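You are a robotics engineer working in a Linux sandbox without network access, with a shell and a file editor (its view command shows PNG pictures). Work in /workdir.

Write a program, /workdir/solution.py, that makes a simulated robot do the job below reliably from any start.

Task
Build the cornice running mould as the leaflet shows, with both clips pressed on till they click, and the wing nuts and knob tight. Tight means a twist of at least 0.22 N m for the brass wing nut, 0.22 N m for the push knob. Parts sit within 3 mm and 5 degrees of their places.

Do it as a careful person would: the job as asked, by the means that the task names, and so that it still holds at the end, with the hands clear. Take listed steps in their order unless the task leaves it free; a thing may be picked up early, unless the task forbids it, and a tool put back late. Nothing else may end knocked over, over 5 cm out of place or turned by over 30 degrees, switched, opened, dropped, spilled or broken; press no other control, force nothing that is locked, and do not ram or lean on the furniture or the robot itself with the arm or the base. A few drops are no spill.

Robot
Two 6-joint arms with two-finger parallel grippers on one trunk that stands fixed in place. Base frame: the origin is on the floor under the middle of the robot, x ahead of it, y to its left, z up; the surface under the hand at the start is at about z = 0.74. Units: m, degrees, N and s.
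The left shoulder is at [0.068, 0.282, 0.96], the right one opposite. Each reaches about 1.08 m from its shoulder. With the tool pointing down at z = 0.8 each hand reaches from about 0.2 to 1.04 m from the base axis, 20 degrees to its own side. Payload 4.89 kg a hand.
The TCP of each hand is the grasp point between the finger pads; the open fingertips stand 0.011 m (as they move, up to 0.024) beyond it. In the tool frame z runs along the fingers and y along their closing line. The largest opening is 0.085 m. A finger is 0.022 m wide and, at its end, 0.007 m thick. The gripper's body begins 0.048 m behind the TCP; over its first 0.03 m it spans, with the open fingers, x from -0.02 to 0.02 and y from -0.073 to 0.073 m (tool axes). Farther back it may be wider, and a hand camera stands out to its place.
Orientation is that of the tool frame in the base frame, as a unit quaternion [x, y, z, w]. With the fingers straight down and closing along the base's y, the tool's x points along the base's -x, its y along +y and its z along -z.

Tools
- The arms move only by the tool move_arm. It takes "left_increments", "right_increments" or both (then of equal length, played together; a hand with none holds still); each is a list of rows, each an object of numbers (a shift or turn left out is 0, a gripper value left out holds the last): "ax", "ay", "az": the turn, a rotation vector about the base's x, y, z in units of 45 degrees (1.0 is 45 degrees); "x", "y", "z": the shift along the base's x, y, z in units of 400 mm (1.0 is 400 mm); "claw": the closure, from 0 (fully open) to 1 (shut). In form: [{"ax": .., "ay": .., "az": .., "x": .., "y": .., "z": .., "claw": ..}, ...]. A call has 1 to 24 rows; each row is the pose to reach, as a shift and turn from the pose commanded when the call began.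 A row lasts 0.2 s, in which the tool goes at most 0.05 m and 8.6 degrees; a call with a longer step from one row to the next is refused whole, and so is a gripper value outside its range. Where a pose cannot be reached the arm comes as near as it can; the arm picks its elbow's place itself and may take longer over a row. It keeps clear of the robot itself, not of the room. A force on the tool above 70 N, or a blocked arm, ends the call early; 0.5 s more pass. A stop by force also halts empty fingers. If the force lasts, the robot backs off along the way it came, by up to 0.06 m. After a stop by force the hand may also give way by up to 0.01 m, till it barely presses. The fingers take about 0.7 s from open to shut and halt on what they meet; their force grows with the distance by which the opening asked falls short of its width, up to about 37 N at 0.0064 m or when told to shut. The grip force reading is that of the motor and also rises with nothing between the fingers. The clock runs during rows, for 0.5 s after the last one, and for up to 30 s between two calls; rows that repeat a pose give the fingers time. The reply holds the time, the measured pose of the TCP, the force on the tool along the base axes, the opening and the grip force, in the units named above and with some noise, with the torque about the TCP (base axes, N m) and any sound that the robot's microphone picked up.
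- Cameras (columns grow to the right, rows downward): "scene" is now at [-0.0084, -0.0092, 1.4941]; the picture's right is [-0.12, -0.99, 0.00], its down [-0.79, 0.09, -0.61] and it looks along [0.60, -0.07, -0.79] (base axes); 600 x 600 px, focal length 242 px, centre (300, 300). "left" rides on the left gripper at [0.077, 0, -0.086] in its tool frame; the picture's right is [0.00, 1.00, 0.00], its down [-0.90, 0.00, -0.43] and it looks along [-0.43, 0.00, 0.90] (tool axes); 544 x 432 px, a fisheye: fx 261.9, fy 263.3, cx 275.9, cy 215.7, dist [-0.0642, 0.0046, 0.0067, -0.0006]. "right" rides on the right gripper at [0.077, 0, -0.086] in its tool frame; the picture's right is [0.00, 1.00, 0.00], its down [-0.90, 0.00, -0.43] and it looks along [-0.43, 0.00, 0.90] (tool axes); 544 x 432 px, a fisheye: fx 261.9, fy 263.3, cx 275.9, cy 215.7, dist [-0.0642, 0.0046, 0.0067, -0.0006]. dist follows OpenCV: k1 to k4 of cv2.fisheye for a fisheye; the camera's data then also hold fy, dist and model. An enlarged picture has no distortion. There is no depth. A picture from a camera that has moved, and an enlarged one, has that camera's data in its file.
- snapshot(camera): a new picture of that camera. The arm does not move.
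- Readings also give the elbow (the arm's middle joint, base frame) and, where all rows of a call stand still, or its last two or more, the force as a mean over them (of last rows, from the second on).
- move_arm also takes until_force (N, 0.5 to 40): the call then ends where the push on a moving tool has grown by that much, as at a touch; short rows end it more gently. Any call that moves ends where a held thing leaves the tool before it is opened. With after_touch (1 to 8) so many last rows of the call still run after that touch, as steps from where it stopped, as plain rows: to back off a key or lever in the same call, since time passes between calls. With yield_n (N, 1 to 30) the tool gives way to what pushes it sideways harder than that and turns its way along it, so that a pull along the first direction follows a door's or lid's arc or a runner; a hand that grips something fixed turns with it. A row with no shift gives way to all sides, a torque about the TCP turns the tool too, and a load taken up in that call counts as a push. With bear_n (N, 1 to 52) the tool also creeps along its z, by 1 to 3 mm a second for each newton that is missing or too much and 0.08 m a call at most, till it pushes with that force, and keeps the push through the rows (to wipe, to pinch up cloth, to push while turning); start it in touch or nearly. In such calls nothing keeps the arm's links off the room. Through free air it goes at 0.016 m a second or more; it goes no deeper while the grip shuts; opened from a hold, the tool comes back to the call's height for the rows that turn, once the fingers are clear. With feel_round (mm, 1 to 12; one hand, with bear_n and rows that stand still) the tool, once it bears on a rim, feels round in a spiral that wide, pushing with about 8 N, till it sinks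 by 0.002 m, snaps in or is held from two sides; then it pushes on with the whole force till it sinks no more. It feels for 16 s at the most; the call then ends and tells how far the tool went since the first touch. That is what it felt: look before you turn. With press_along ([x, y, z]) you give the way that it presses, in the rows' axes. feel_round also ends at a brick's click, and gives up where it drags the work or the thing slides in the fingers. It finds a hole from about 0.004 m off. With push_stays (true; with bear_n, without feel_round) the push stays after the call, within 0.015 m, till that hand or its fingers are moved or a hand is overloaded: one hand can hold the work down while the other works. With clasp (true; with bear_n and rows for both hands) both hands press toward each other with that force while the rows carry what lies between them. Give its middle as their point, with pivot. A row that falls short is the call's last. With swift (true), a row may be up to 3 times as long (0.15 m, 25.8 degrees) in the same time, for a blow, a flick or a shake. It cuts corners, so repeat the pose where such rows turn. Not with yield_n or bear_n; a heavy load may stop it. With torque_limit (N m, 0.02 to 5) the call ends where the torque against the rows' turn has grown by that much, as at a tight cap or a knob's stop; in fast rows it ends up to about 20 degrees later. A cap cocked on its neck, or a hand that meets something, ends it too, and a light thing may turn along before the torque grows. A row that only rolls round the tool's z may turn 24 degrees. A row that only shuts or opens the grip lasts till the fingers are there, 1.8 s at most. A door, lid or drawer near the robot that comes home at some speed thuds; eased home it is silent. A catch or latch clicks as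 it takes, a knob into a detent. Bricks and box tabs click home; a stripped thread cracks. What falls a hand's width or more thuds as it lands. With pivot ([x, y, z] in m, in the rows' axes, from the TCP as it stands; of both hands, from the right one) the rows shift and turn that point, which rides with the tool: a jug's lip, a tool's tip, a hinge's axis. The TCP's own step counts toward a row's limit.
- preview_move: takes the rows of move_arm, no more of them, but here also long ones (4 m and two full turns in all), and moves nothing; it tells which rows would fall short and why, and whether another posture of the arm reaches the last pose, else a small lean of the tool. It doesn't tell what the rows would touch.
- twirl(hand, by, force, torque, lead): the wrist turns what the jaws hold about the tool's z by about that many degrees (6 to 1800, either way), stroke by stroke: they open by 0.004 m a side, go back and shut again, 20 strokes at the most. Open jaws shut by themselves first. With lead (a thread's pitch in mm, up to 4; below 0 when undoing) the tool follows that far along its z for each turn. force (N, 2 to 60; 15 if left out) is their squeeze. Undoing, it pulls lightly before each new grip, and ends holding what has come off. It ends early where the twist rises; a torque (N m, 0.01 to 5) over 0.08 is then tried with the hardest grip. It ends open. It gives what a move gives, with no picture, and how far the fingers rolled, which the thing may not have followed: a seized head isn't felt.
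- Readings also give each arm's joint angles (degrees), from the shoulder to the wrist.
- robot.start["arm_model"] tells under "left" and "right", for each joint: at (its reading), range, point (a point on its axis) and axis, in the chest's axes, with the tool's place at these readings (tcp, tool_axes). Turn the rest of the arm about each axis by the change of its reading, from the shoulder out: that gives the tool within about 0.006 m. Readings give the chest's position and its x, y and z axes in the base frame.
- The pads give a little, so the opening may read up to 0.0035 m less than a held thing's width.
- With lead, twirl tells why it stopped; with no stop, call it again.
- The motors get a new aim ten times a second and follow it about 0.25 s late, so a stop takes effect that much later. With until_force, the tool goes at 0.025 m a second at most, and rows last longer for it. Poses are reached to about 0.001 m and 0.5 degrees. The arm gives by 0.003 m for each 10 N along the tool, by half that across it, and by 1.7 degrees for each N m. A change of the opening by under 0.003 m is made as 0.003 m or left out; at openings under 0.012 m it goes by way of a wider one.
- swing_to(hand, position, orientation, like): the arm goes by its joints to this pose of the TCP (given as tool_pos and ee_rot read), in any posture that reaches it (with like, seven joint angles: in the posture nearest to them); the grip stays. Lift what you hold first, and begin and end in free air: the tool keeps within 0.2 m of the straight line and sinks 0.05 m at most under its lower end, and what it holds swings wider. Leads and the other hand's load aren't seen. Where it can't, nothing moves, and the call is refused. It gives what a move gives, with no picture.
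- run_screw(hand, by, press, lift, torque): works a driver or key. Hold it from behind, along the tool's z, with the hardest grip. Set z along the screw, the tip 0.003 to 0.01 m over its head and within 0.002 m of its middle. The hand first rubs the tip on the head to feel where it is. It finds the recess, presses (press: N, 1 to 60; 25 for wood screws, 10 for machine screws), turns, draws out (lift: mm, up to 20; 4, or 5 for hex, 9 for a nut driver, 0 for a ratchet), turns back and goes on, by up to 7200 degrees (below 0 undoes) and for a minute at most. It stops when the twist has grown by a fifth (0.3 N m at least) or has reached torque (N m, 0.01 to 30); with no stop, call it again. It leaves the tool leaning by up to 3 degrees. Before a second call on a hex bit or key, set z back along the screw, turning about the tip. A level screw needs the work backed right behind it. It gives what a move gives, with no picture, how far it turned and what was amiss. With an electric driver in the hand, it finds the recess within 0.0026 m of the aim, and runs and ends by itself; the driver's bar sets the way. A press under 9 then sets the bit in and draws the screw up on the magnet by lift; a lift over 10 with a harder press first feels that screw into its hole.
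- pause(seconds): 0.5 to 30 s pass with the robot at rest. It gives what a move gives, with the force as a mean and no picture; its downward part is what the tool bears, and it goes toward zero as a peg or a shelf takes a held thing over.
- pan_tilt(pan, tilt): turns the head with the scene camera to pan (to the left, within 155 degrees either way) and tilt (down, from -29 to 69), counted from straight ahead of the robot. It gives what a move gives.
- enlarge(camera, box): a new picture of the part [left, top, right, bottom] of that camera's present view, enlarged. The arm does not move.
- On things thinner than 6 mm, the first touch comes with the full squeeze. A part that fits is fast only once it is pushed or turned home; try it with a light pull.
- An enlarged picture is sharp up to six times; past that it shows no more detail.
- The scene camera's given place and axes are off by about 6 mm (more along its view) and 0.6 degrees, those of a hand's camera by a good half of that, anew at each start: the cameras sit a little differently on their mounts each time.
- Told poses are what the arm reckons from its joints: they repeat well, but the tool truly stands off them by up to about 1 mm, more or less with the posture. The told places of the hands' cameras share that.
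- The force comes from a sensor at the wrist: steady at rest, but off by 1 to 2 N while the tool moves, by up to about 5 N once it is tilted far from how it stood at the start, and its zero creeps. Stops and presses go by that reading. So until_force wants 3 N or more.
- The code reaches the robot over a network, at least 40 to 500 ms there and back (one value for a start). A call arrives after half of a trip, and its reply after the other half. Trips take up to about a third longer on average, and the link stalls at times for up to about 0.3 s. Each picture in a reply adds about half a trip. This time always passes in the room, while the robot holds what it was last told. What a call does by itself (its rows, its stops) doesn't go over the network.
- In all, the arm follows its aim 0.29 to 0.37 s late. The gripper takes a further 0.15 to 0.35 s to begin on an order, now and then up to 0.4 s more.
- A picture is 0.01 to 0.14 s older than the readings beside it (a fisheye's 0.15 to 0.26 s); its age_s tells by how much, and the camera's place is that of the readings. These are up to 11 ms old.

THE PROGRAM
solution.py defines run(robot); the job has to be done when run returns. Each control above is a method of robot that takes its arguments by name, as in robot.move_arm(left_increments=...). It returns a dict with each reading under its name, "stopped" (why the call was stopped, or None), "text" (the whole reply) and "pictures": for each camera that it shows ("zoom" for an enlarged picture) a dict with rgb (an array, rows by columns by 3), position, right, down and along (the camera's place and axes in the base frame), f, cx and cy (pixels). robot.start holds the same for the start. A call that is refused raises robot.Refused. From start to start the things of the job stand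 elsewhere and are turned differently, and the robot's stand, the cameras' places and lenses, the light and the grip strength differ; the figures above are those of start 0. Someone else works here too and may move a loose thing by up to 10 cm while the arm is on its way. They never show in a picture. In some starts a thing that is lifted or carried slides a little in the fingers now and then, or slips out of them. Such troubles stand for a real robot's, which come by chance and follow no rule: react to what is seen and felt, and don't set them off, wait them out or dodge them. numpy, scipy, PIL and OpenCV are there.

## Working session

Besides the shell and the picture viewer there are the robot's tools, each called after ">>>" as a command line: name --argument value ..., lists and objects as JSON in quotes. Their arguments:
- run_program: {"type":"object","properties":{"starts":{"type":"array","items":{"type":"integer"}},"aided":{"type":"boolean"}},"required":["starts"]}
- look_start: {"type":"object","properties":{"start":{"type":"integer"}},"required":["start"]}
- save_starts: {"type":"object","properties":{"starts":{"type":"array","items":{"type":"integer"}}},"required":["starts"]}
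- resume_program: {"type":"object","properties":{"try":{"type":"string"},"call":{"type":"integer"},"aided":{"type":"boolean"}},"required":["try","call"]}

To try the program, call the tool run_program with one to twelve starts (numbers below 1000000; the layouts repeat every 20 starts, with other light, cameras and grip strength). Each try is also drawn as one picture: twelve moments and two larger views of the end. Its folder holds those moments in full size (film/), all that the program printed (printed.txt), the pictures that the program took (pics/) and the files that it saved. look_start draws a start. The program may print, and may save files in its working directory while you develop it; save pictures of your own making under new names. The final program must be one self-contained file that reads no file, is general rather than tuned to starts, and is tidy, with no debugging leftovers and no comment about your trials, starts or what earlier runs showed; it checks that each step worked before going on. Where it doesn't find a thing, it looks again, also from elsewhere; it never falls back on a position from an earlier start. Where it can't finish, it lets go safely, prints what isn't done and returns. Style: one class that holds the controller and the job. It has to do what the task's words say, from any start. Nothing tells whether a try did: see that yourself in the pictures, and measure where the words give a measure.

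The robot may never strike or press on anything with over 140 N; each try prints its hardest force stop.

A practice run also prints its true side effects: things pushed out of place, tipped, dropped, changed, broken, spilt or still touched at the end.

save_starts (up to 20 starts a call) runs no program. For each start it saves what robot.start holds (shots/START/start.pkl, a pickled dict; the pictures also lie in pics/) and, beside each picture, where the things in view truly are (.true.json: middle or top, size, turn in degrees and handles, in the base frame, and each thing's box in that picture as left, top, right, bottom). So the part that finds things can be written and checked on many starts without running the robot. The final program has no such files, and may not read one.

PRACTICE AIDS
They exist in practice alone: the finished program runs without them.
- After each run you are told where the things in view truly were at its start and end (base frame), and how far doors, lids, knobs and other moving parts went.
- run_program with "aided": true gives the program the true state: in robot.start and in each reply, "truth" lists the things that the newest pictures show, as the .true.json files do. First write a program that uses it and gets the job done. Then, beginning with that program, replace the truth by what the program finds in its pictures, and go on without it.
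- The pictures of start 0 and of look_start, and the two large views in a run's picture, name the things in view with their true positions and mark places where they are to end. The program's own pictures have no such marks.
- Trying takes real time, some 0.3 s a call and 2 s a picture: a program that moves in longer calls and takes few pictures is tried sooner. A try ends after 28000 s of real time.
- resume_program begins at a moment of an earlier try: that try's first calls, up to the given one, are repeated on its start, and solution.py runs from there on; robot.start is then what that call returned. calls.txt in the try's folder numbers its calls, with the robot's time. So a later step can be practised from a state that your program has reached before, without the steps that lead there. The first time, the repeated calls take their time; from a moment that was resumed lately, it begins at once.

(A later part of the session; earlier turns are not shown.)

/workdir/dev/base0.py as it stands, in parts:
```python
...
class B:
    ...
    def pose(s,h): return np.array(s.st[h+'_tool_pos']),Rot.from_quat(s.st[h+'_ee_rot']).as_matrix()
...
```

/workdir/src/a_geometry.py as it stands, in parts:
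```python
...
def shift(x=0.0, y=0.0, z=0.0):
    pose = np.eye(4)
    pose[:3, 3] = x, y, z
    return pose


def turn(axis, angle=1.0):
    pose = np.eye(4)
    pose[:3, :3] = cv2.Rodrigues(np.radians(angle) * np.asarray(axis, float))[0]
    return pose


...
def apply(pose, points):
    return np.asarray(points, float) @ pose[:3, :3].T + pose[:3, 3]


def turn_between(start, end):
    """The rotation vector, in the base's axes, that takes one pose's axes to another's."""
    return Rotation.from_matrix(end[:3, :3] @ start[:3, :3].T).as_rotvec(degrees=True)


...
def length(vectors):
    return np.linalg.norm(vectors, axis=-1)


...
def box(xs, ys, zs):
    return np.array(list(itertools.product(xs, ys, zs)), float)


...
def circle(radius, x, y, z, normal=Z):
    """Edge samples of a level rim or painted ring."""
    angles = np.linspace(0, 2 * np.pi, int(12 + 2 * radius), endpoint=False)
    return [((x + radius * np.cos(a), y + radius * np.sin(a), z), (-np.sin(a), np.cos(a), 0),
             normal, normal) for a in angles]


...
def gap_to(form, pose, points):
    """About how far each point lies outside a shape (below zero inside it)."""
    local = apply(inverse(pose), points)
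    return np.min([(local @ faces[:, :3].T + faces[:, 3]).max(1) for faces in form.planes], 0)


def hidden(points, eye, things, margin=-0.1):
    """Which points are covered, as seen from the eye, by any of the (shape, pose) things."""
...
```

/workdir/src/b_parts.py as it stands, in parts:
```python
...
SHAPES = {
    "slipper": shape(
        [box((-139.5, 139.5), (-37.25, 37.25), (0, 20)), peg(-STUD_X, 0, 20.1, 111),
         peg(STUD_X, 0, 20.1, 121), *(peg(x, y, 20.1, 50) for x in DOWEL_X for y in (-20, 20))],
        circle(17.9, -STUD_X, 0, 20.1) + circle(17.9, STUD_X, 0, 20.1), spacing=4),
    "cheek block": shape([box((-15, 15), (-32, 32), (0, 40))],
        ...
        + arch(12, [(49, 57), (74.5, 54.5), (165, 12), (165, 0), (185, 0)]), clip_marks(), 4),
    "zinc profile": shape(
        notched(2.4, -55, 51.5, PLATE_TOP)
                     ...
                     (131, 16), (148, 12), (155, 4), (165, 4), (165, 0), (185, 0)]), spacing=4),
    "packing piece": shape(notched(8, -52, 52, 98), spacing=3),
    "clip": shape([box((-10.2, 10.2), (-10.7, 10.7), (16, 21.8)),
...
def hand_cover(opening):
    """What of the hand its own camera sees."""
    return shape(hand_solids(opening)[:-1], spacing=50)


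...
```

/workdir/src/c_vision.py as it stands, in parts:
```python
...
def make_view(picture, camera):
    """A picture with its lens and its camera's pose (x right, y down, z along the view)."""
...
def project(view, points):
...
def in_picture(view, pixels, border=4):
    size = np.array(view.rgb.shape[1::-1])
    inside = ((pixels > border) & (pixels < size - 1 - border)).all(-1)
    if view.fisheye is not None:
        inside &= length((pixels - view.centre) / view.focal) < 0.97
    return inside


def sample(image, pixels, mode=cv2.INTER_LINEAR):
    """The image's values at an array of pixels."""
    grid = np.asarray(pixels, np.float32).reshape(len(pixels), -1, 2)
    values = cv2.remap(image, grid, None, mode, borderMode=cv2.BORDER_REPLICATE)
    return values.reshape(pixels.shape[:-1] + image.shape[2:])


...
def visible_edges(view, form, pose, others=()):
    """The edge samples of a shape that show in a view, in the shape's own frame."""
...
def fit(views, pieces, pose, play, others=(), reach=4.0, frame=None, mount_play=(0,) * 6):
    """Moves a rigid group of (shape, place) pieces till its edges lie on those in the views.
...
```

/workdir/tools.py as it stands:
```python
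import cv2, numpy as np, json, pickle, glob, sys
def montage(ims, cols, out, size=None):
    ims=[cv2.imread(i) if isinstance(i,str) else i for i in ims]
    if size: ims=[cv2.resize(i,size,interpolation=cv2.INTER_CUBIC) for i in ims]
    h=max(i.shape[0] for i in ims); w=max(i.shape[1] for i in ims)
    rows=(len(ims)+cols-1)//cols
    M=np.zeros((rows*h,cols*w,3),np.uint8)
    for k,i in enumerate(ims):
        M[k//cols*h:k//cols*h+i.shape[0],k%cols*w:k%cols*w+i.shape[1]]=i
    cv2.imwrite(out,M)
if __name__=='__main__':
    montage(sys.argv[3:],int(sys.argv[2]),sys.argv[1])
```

View /workdir/tmp/a.png

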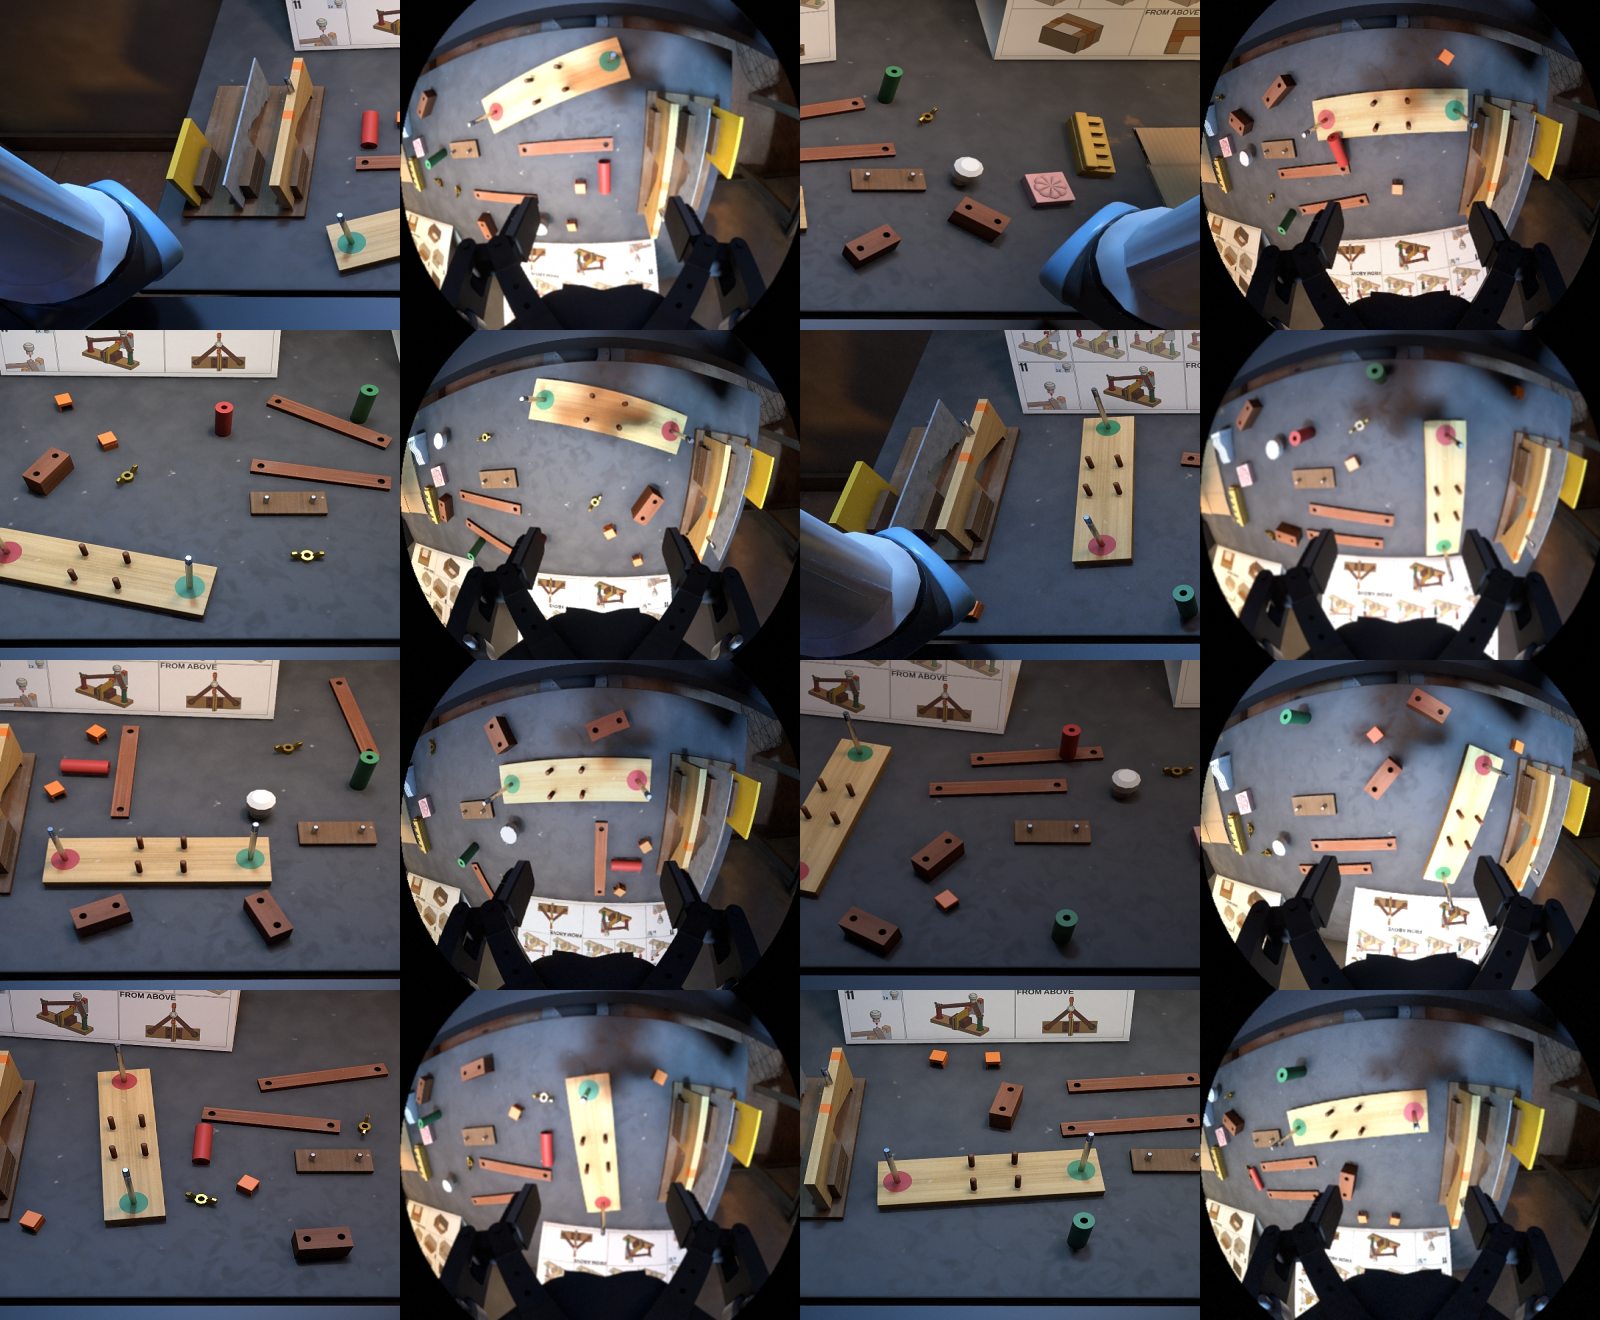

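```bash
cd /workdir; cat > dev/lib.py <<'EOF'
import pickle,time,sys,glob,json,os
for _f in sorted(glob.glob('/workdir/src/[a-z]_*.py')): exec(compile(open(_f).read(),_f,'exec'))
sys.path.insert(0,'/workdir')
from tools import montage
np.set_printoptions(precision=2,suppress=True,linewidth=170)
KIND={'mould slipper':'slipper','cheek block':'cheek block','mould stock':'stock','zinc cornice profile':'zinc profile','packing piece':'packing piece','red pillar':'red pillar','green pillar':'green pillar','brace':'brace','saddle clip':'clip','brass wing nut':'wing nut','push knob':'knob'}
def true_things(T):
    out=[]
    for t in T:
        if t['name'] in KIND:
            k=KIND[t['name']]
            out.append((k,shift(*1000*np.array(t['centre']))@turn(Z,t['yaw'])@shift(*-SHAPES[k].middle),t['tilt']))
    return out
def draw(v,things,scale=1.5,col=(0,255,0),gamma=1):
    im=cv2.resize((255*(v.rgb[...,::-1].clip(0,255)/255)**gamma).astype('u1'),None,fx=scale,fy=scale,interpolation=cv2.INTER_CUBIC)
    for f,p in things:
        e=visible_edges(v,f,p,things)
        for u in (project(v,apply(p,e[:,0]))+.5)*scale-.5:
            x,y=np.round(u).astype(int); im[y:y+1+(scale>2),x:x+1+(scale>2)]=col
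    return im
def load8(s):
    log=pickle.load(open(f'/workdir/runs/008_start{s}/log.pkl','rb')); V=[]
    for tag,cam,pic,T,tool,op in log:
        v=make_view(pic,cam); v.tag=tag; v.tool=tool
        if tool is not None: v.covers=[(hand_cover(round(op)),tool)]
        V.append(v)
    return V,true_things(log[0][3])
EOF
cat > dev/t3.py <<'EOF'
exec(open('dev/lib.py').read())
cal={}; col={}
for s in (20,21,22,23,24,26,27,29,31,33,34,37):
    V,T=load8(s); pieces=[(SHAPES[k],p) for k,p,t in T if t==0]
    for cam in ('scene','left','right'):
        vs=[v for v in V[2:] if v.camera==cam]
        r=fit(vs[:3],pieces,np.eye(4),[0]*6,reach=25 if cam=='scene' else 14,mount_play=[8,8,12,1,1,1])
        cal[s,cam]=r.mount; print(s,cam,r.mount[:3,3].round(1),turn_between(np.eye(4),r.mount),round(r.support,2),end=' | ')
        for v in vs:
            v.pose=v.told@r.mount
            g=box(np.arange(220,620,12),np.arange(-400,300,12),(740,)); px=project(v,g); ok=in_picture(v,px)&~hidden(g,v.pose[:3,3],pieces+v.covers,3)
            if ok.sum()<50: continue
            tb=sample(v.rgb,px[ok][:,None])[:,0]; ref=np.median(tb,0); col.setdefault('table',[]).append(np.c_[tb[::5],np.tile(ref,(len(tb[::5]),1))])
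            for k,p,t in T:
                if t: continue
                f=SHAPES[k]; lo,hi=f.corners.min(0),f.corners.max(0); q=np.random.uniform(lo,hi,(300,3)); q=apply(p,q[gap_to(f,np.eye(4),q)<-0.9][:40])
                px=project(v,q); ok=in_picture(v,px)&~hidden(q,v.pose[:3,3],[x for x in pieces if x[1] is not p]+v.covers,2)&((length(q-v.pose[:3,3])<420)|(cam=='scene'))
                if k in('stock','zinc profile','packing piece'): ok&=q[:,2]>815
                if ok.any(): c=sample(v.rgb,px[ok][:,None])[:,0]; col.setdefault(k,[]).append(np.c_[c,np.tile(ref,(len(c),1))])
    print()
pickle.dump((cal,col),open('tmp/cal.pkl','wb'))
ims=[]
for k in col:
    c=np.vstack(col[k]); im=np.full((300,400,3),255,'u1'); hsv=cv2.cvtColor((c[None,:,:3]+4).astype('f'),cv2.COLOR_RGB2HSV)[0]
    for h in range(-60,300,30): x=int((h+60)*1.1); im[:,x]=200; cv2.putText(im,str(h),(x,295),0,0.35,(0,0,0))
    for q in range(0,11,2): im[int(280-q*27)]=200
    for (h,sat,val),rgb in list(zip(hsv,c))[::max(1,len(c)//4000)]: cv2.circle(im,(int((h+60)%360*1.1),int(280-sat*270)),1,tuple(int(x) for x in rgb[2::-1]),-1)
    cv2.putText(im,k,(250,20),0,0.6,(0,0,0)); ims.append(im)
    print(k,np.percentile(c[:,:3].max(1)/c[:,3:].max(1),[5,25,50,75,95]))
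montage(ims,4,'tmp/a.png')
EOF
python3 dev/t3.py
```

```text
20 scene [ -3.3   7.1 -14.4] [-0.6  -0.3  -0.31] 0.82 | 20 left [0.4 0.8 0.6] [-0.02  0.14  0.17] 0.74 | 20 right [-0.1 -0.7  1.6] [ 0.23 -0.54 -0.04] 0.82 | 
21 scene [ -0.9  -0.  -13.8] [ 0.13 -0.5   0.49] 0.84 | 21 left [ 0.8 -1.3 -7.5] [0.03 0.41 0.  ] 0.81 | 21 right [-0.1  3.9  1.4] [-0.06 -0.34 -0.08] 0.75 | 
22 scene [-3.4 -2.  -2.9] [ 0.58 -0.11 -0.1 ] 0.8 | 22 left [-2.5 -2.8  1.4] [ 0.11  0.26 -0.08] 0.82 | 22 right [-0.8  0.5  2. ] [ 0.11 -0.43  0.11] 0.76 | 
23 scene [ 5.6  3.6 -0.2] [0.19 0.14 0.04] 0.84 | 23 left [ 1.3 -1.7 -6.3] [ 0.03 -0.33  0.02] 0.84 | 23 right [ 3.8 -5.3 -3.9] [-0.16 -0.36  0.07] 0.84 | 
24 scene [ 0.7 -5.7  1.5] [-0.46  0.08  0.46] 0.84 | 24 left [3.4 2.3 3.9] [ 0.28 -0.46  0.09] 0.76 | 24 right [-0.4 -0.9 -3.1] [-0.    0.09 -0.51] 0.81 | 
26 scene [-4.9 -0.3 -0.8] [ 0.12 -0.06  0.07] 0.83 | 26 left [ 3.2 -1.4  0.3] [ 0.43 -0.06 -0.07] 0.72 | 26 right [ 3.1  0.1 -3.4] [ 0.15 -0.41 -0.23] 0.85 | 
27 scene [-4.  -0.5  5.1] [-0.03 -0.03  0.23] 0.84 | 27 left [ 4.3 -3.3  2.7] [-0.11  0.06  0.19] 0.83 | 27 right [-0.3  3.5 -4.9] [ 0.14 -0.32  0.01] 0.83 | 
29 scene [ 3.  -0.  -2.1] [-0.24  0.11 -0.26] 0.78 | 29 left [-3.   2.3  9.2] [ 0.16  0.02 -0.14] 0.78 | 29 right [2.5 1.9 5.4] [-0.05  0.16 -0.14] 0.83 | 
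31 scene [-4.   1.   2.2] [-0.18  0.23  0.09] 0.85 | 31 left [1.4 1.3 1.4] [-0.3   0.11  0.33] 0.75 | 31 right [ 3.1 -4.2 -0. ] [ 0.17 -0.49 -0.17] 0.79 | 
33 scene [-0.9 -4.   1.8] [ 0.3   0.15 -0.26] 0.81 | 33 left [0.5 1.1 2. ] [ 0.14 -0.24 -0.1 ] 0.79 | 33 right [-0.3 -0.5 -8.5] [ 0.32 -0.3   0.06] 0.81 | 
34 scene [3.2 7.  3. ] [0.16 0.13 0.65] 0.82 | 34 left [ 3.5  0.3 -2.4] [ 0.41 -0.27 -0.39] 0.8 | 34 right [ 2.3  3.3 -2.3] [-0.03 -0.39  0.04] 0.83 | 
37 scene [ 0.   8.2 10.3] [ 0.19  0.33 -0.33] 0.84 | 37 left [ 0.1  0.8 -3.4] [ 0.14 -0.37 -0.17] 0.78 | 37 right [ 4.6 -1.1 -2.5] [ 0.15  0.09 -0.05] 0.8 | 
table [0.58 0.92 1.02 1.1  1.25]
slipper [0.84 1.67 1.97 2.2  2.61]
stock [0.65 1.35 1.64 1.95 2.28]
zinc profile [0.53 0.86 1.01 1.16 1.75]
packing piece [0.42 1.09 1.44 1.6  1.95]
brace [0.63 1.32 1.64 1.79 1.99]
cheek block [0.22 0.55 1.1  1.44 1.76]
clip [0.96 1.89 2.12 2.57 2.93]
knob [0.64 1.49 2.15 2.55 2.93]
green pillar [0.2  0.32 0.44 0.72 1.67]
wing nut [0.33 0.61 1.05 1.69 2.57]
red pillar [0.38 0.54 0.73 1.25 2.12]
```

View /workdir/tmp/a.png

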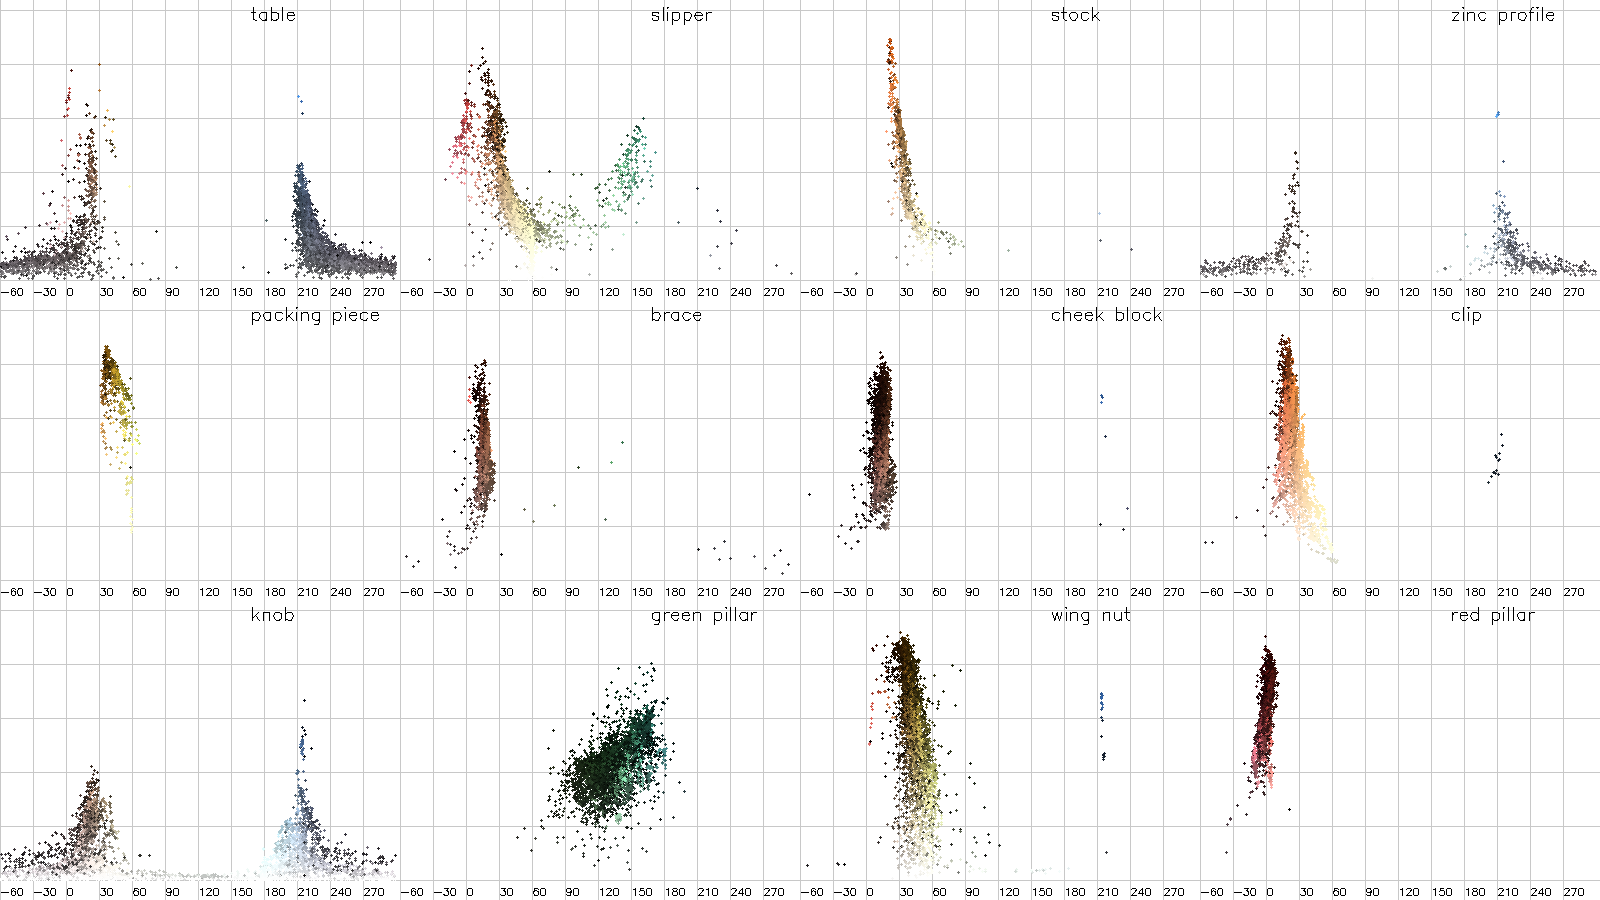

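```bash
cd /workdir && ls && cat src/a_geometry.py && cat src/b_parts.py
```

```text
dev
pics
runs
shots
solution.py
src
start0
tmp
tools.py
"""Builds the cornice running mould with two arms, guided by the hands' cameras and by touch.

Lengths are in millimetres and angles in degrees; a pose is a 4 x 4 matrix. The mould's frame
lies on the bench under the middle of the slipper: x runs to the green stud, y along the stock.
"""
import functools
import itertools
from types import SimpleNamespace

import cv2
import numpy as np
from scipy import ndimage
from scipy.spatial import ConvexHull
from scipy.spatial.transform import Rotation

X, Y, Z = np.eye(3)
BENCH = 740.0
HANDS = ("left", "right")


# ---------------------------------------------------------------------------- poses

def shift(x=0.0, y=0.0, z=0.0):
    pose = np.eye(4)
    pose[:3, 3] = x, y, z
    return pose


def turn(axis, angle=1.0):
    pose = np.eye(4)
    pose[:3, :3] = cv2.Rodrigues(np.radians(angle) * np.asarray(axis, float))[0]
    return pose


def on_bench(x, y, yaw=0.0):
    return shift(x, y, BENCH) @ turn(Z, yaw)


def inverse(pose):
    return np.linalg.inv(pose)


def apply(pose, points):
    return np.asarray(points, float) @ pose[:3, :3].T + pose[:3, 3]


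def turn_between(start, end):
    """The rotation vector, in the base's axes, that takes one pose's axes to another's."""
    return Rotation.from_matrix(end[:3, :3] @ start[:3, :3].T).as_rotvec(degrees=True)


def heading(vector):
    return np.degrees(np.arctan2(vector[1], vector[0]))


def lean(pose):
    """The angle between a pose's z and the upright."""
    return np.degrees(np.arccos(np.clip(pose[2, 2], -1, 1)))


def length(vectors):
    return np.linalg.norm(vectors, axis=-1)


def unit(vectors):
    return vectors / (length(vectors)[..., None] + 1e-12)


def wrap(angle):
    return (angle + 180.0) % 360.0 - 180.0


DOWN = turn(Y, 180)


# ---------------------------------------------------------------------------- shapes

def box(xs, ys, zs):
    return np.array(list(itertools.product(xs, ys, zs)), float)


def lathe(profile, x=0.0, y=0.0, sides=24):
    """The corners of a round solid with a profile of (radius, height) pairs."""
    angles = np.arange(sides) * 2 * np.pi / sides
    return np.array([(x + r * np.cos(a), y + r * np.sin(a), z)
                     for r, z in profile for a in angles])


def sheet(thickness, outline):
    """The corners of an upright plate with an outline of (y, z) pairs."""
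    return np.array([(x, y, z) for x in (-thickness / 2, thickness / 2) for y, z in outline])


def edge_samples(a, b, normal_1, normal_2, spacing):
    """Rows of (point, direction, normal, normal) along the edge from a to b."""
    count = max(1, int(round(length(b - a) / spacing)))
    return [(a + (b - a) * (i + 0.5) / count, unit(b - a), normal_1, normal_2)
            for i in range(count)]


def circle(radius, x, y, z, normal=Z):
    """Edge samples of a level rim or painted ring."""
    angles = np.linspace(0, 2 * np.pi, int(12 + 2 * radius), endpoint=False)
    return [((x + radius * np.cos(a), y + radius * np.sin(a), z), (-np.sin(a), np.cos(a), 0),
             normal, normal) for a in angles]


def bore(radius, x, y, height):
    return circle(radius, x, y, height) + circle(radius, x, y, 0, -Z)


def shape(solids, marks=(), spacing=2.5):
    """A union of convex solids, each given by its corners, with the edges that may show."""
    hulls = [ConvexHull(corners) for corners in solids]
    planes = [np.unique(hull.equations.round(5), axis=0) for hull in hulls]
    rows = []
    for i, hull in enumerate(hulls):
        samples = []
        for face, neighbours in enumerate(hull.neighbors):
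            for k, other in enumerate(neighbours):
                normals = hull.equations[[face, other], :3]
                if face < other and normals[0] @ normals[1] < 0.9999:
                    a, b = hull.points[np.delete(hull.simplices[face], k)]
                    samples += edge_samples(a, b, *normals, spacing)
        samples = np.array(samples)
        for faces in planes[:i] + planes[i + 1:]:
            samples = samples[(samples[:, 0] @ faces[:, :3].T + faces[:, 3]).max(1) > 0.01]
        rows += list(samples)
    edges = np.array(rows + list(marks), float)
    fold = (edges[:, 2] * edges[:, 3]).sum(1)
    corners = np.vstack(solids)
    middle = (corners.min(0) + corners.max(0)) / 2
    return SimpleNamespace(solids=solids, planes=planes, edges=edges, corners=corners,
                           sharp=(fold < 0.8) | (fold > 0.9999), middle=middle,
                           radius=length(corners - middle).max())


def gap_to(form, pose, points):
    """About how far each point lies outside a shape (below zero inside it)."""
    local = apply(inverse(pose), points)
    return np.min([(local @ faces[:, :3].T + faces[:, 3]).max(1) for faces in form.planes], 0)


def hidden(points, eye, things, margin=-0.1):
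    """Which points are covered, as seen from the eye, by any of the (shape, pose) things."""
    covered = np.zeros(len(points), bool)
    for form, pose in things:
        into = inverse(pose)
        start, origin = apply(into, points), apply(into, eye)
        near = length(np.cross(unit(start - origin), form.middle - origin)) < form.radius + 5
        for faces in form.planes if near.any() else ():
            out = start[near] @ faces[:, :3].T + faces[:, 3] - margin
            rate = (origin - start[near]) @ faces[:, :3].T + 1e-9
            enter = np.where(rate < 0, -out / rate, 0).max(1)
            leave = np.where(rate > 0, -out / rate, 1).min(1)
            covered[near] |= enter < leave
    return covered


# ---------------------------------------------------------------------------- the kit

STUD_X, STUD_Y = 115.0, 115.0
DOWEL_X = (-21.4, 32.75)
PLATE_TOP = 85.0


def peg(x, y, bottom, top):
    return lathe([(4, bottom), (4, top - 2.5), (2.6, top)], x, y, sides=16)


def notched(thickness, near, far, top):
    """The part of a plate that straddles the slipper."""
    legs = [[(end, 8), (39.2 * side, 8), (37.7 * side, 11), (37.7 * side, 20), (end, 20)]
            for side, end in ((-1, near), (1, far))]
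    body = [(near, 20), (far, 20), (far, top), (near, top)]
    return [sheet(thickness, outline) for outline in (body, *legs)]


def arch(thickness, underside):
    """The part of a plate that reaches out from the slipper, over an underside of (y, z)."""
    return [sheet(thickness, [(a, low), (b, next_low), (b, PLATE_TOP), (a, PLATE_TOP)])
            for (a, low), (b, next_low) in zip(underside, underside[1:]) if b > a]


def clip_marks():
    """The rims of the two orange patches on the stock."""
    top = PLATE_TOP + 0.1
    return [row for y in (61, 77, 160, 176)
            for row in edge_samples(np.array([-5, y, top]), np.array([5, y, top]), Z, Z, 1.5)]


WING = [(6, 2.5), (16, 5), (21, 12), (20, 19), (14.3, 20), (6, 10.5)]
SHAPES = {
    "slipper": shape(
        [box((-139.5, 139.5), (-37.25, 37.25), (0, 20)), peg(-STUD_X, 0, 20.1, 111),
         peg(STUD_X, 0, 20.1, 121), *(peg(x, y, 20.1, 50) for x in DOWEL_X for y in (-20, 20))],
        circle(17.9, -STUD_X, 0, 20.1) + circle(17.9, STUD_X, 0, 20.1), spacing=4),
    "cheek block": shape([box((-15, 15), (-32, 32), (0, 40))],
                         bore(4.5, 0, -20, 40) + bore(4.5, 0, 20, 40)),
    "stock": shape(
        notched(12, -55, 49, PLATE_TOP) + [peg(0, STUD_Y, PLATE_TOP + 0.1, 119)]
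        + arch(12, [(49, 57), (74.5, 54.5), (165, 12), (165, 0), (185, 0)]), clip_marks(), 4),
    "zinc profile": shape(
        notched(2.4, -55, 51.5, PLATE_TOP)
        + arch(2.4, [(51.5, 52), (65, 52), (65, 46), (80, 45.5), (116, 22.5), (131, 21.5),
                     (131, 16), (148, 12), (155, 4), (165, 4), (165, 0), (185, 0)]), spacing=4),
    "packing piece": shape(notched(8, -52, 52, 98), spacing=3),
    "clip": shape([box((-10.2, 10.2), (-10.7, 10.7), (16, 21.8)),
                   box((-10.2, -7.9), (-10.7, 10.7), (0, 16)),
                   box((7.9, 10.2), (-10.7, 10.7), (0, 16))], spacing=1.5),
    "red pillar": shape([lathe([(12, 0), (12, 65)], sides=32)], bore(4.5, 0, 0, 65)),
    "green pillar": shape([lathe([(12, 0), (12, 75)], sides=32)], bore(4.5, 0, 0, 75)),
    "brace": shape([box((-94.3, 94.3), (-12, 12), (0, 10))],
                   bore(5.1, -81.3, 0, 10) + bore(5.1, 81.3, 0, 10), spacing=3.5),
    "wing nut": shape([lathe([(8, 0), (8, 11)], sides=32),
                       *(apply(turn(Z, angle), sheet(4, WING)) for angle in (90, -90))],
                      bore(4.3, 0, 0, 11), spacing=1.5),
    "knob": shape([lathe([(12, 17), (19, 24.5), (19, 40.5), (12, 47)], sides=12),
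                   lathe([(12, 0), (12, 17)], sides=24)], circle(4.3, 0, 0, 0, -Z), spacing=2),
}


# ---------------------------------------------------------------------------- the hand and arm

FULL_OPENING = 85.3
CAMERA_PLACE = np.array([77.0, 0.0, -86.0])


def fingertip(opening):
    """How far the fingertips stand beyond the TCP."""
    return float(np.interp(opening, (0, 10, 21, 32, 43, 54, 64, 75, 85),
                           (24.0, 24.4, 24.3, 23.6, 22.2, 20.2, 17.8, 14.6, 11.0)))


def hand_solids(opening):
    """The gripper and its camera as convex solids in the tool's frame; the pads come first."""
    half, tip = opening / 2, fingertip(opening)
    elbow = 63 + opening / 8
    finger = [box((-11, 11), (half, half + 7), (tip - 38, tip)),
              box((-8, 8), (half + 7, half + 13.5), (tip - 42, tip - 6.5)),
              box((-18, 18), (half + 1, half + 30), (tip - 55, tip - 39)),
              np.vstack([box((-18, 18), (half + 1, half + 30), (tip - 55,)),
                         box((-18, 18), (6, elbow), (-62, -90))])]
    return [solid * (1, side, 1) for solid in finger for side in (-1, 1)] + [
        box((-20, 20), (-35, 35), (-90, -48)), lathe([(30, -80), (40, -97), (40, -190)], sides=8),
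        box((-56, -30), (-18, 18), (-126, -82)), box((38, 97), (-15, 15), (-128, -84))]


@functools.lru_cache(None)
def hand_cover(opening):
    """What of the hand its own camera sees."""
    return shape(hand_solids(opening)[:-1], spacing=50)


@functools.lru_cache(None)
def hand_points(opening):
    """Points all over the hand's surface."""
    points = []
    for corners in hand_solids(opening):
        faces = ConvexHull(corners).equations
        grid = box(*(np.linspace(low, high, int((high - low) / 6) + 2)
                     for low, high in zip(corners.min(0), corners.max(0))))
        depth = (grid @ faces[:, :3].T + faces[:, 3]).max(1)
        points += [corners, grid[(depth < 0.1) & (depth > -4)]]
    return np.vstack(points)


def make_arm(model, chest):
    """The six moving joints of an arm, in the base frame."""
    moving = [i for i, (low, high) in enumerate(model["range"]) if high > low]
    tool = shift(*1000 * np.array(model["tcp"]))
    tool[:3, :3] = Rotation.from_matrix(np.array(model["tool_axes"]).T).as_matrix()
    return SimpleNamespace(
        moving=moving, tool=chest @ tool, at=np.array(model["at"])[moving],
        limits=np.array(model["range"])[moving],
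        points=apply(chest, 1000 * np.array(model["point"])[moving]),
        axes=np.array(model["axis"])[moving] @ chest[:3, :3].T)


def forward(arm, angles):
    """The tool's pose, and a point and the axis of each joint."""
    chain, points, axes = np.eye(4), [], []
    for point, axis, angle in zip(arm.points, arm.axes, angles - arm.at):
        points.append(apply(chain, point))
        axes.append(chain[:3, :3] @ axis)
        chain = chain @ shift(*point) @ turn(axis, angle) @ shift(*-point)
    return chain @ arm.tool, np.array(points), np.array(axes)


def solve_arm(arm, goal, angles=None):
    """The joint angles that reach a pose from the given ones, or None if it is out of reach."""
    fresh = angles is None
    if fresh:
        swing = heading(goal[:3, 3] - arm.points[0]) - heading(arm.tool[:3, 3] - arm.points[0])
        angles = arm.at + np.eye(6)[0] * swing * arm.axes[0, 2]
    for _ in range(30):
        tool, points, axes = forward(arm, angles)
        miss = np.concatenate([goal[:3, 3] - tool[:3, 3], 4 * turn_between(tool, goal)])
        if length(miss) < 0.5:
            angles = np.append(angles[:5], wrap(angles[5])) if fresh else angles
            within = (angles > arm.limits[:, 0] + 3) & (angles < arm.limits[:, 1] - 3)
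            return angles if within.all() else None
        rates = np.hstack([np.radians(np.cross(axes, tool[:3, 3] - points)), 4 * axes]).T
        step = np.linalg.solve(rates.T @ rates + 0.02 * np.eye(6), rates.T @ miss)
        angles = angles + step * min(1, 30 / abs(step).max())
    return None
```

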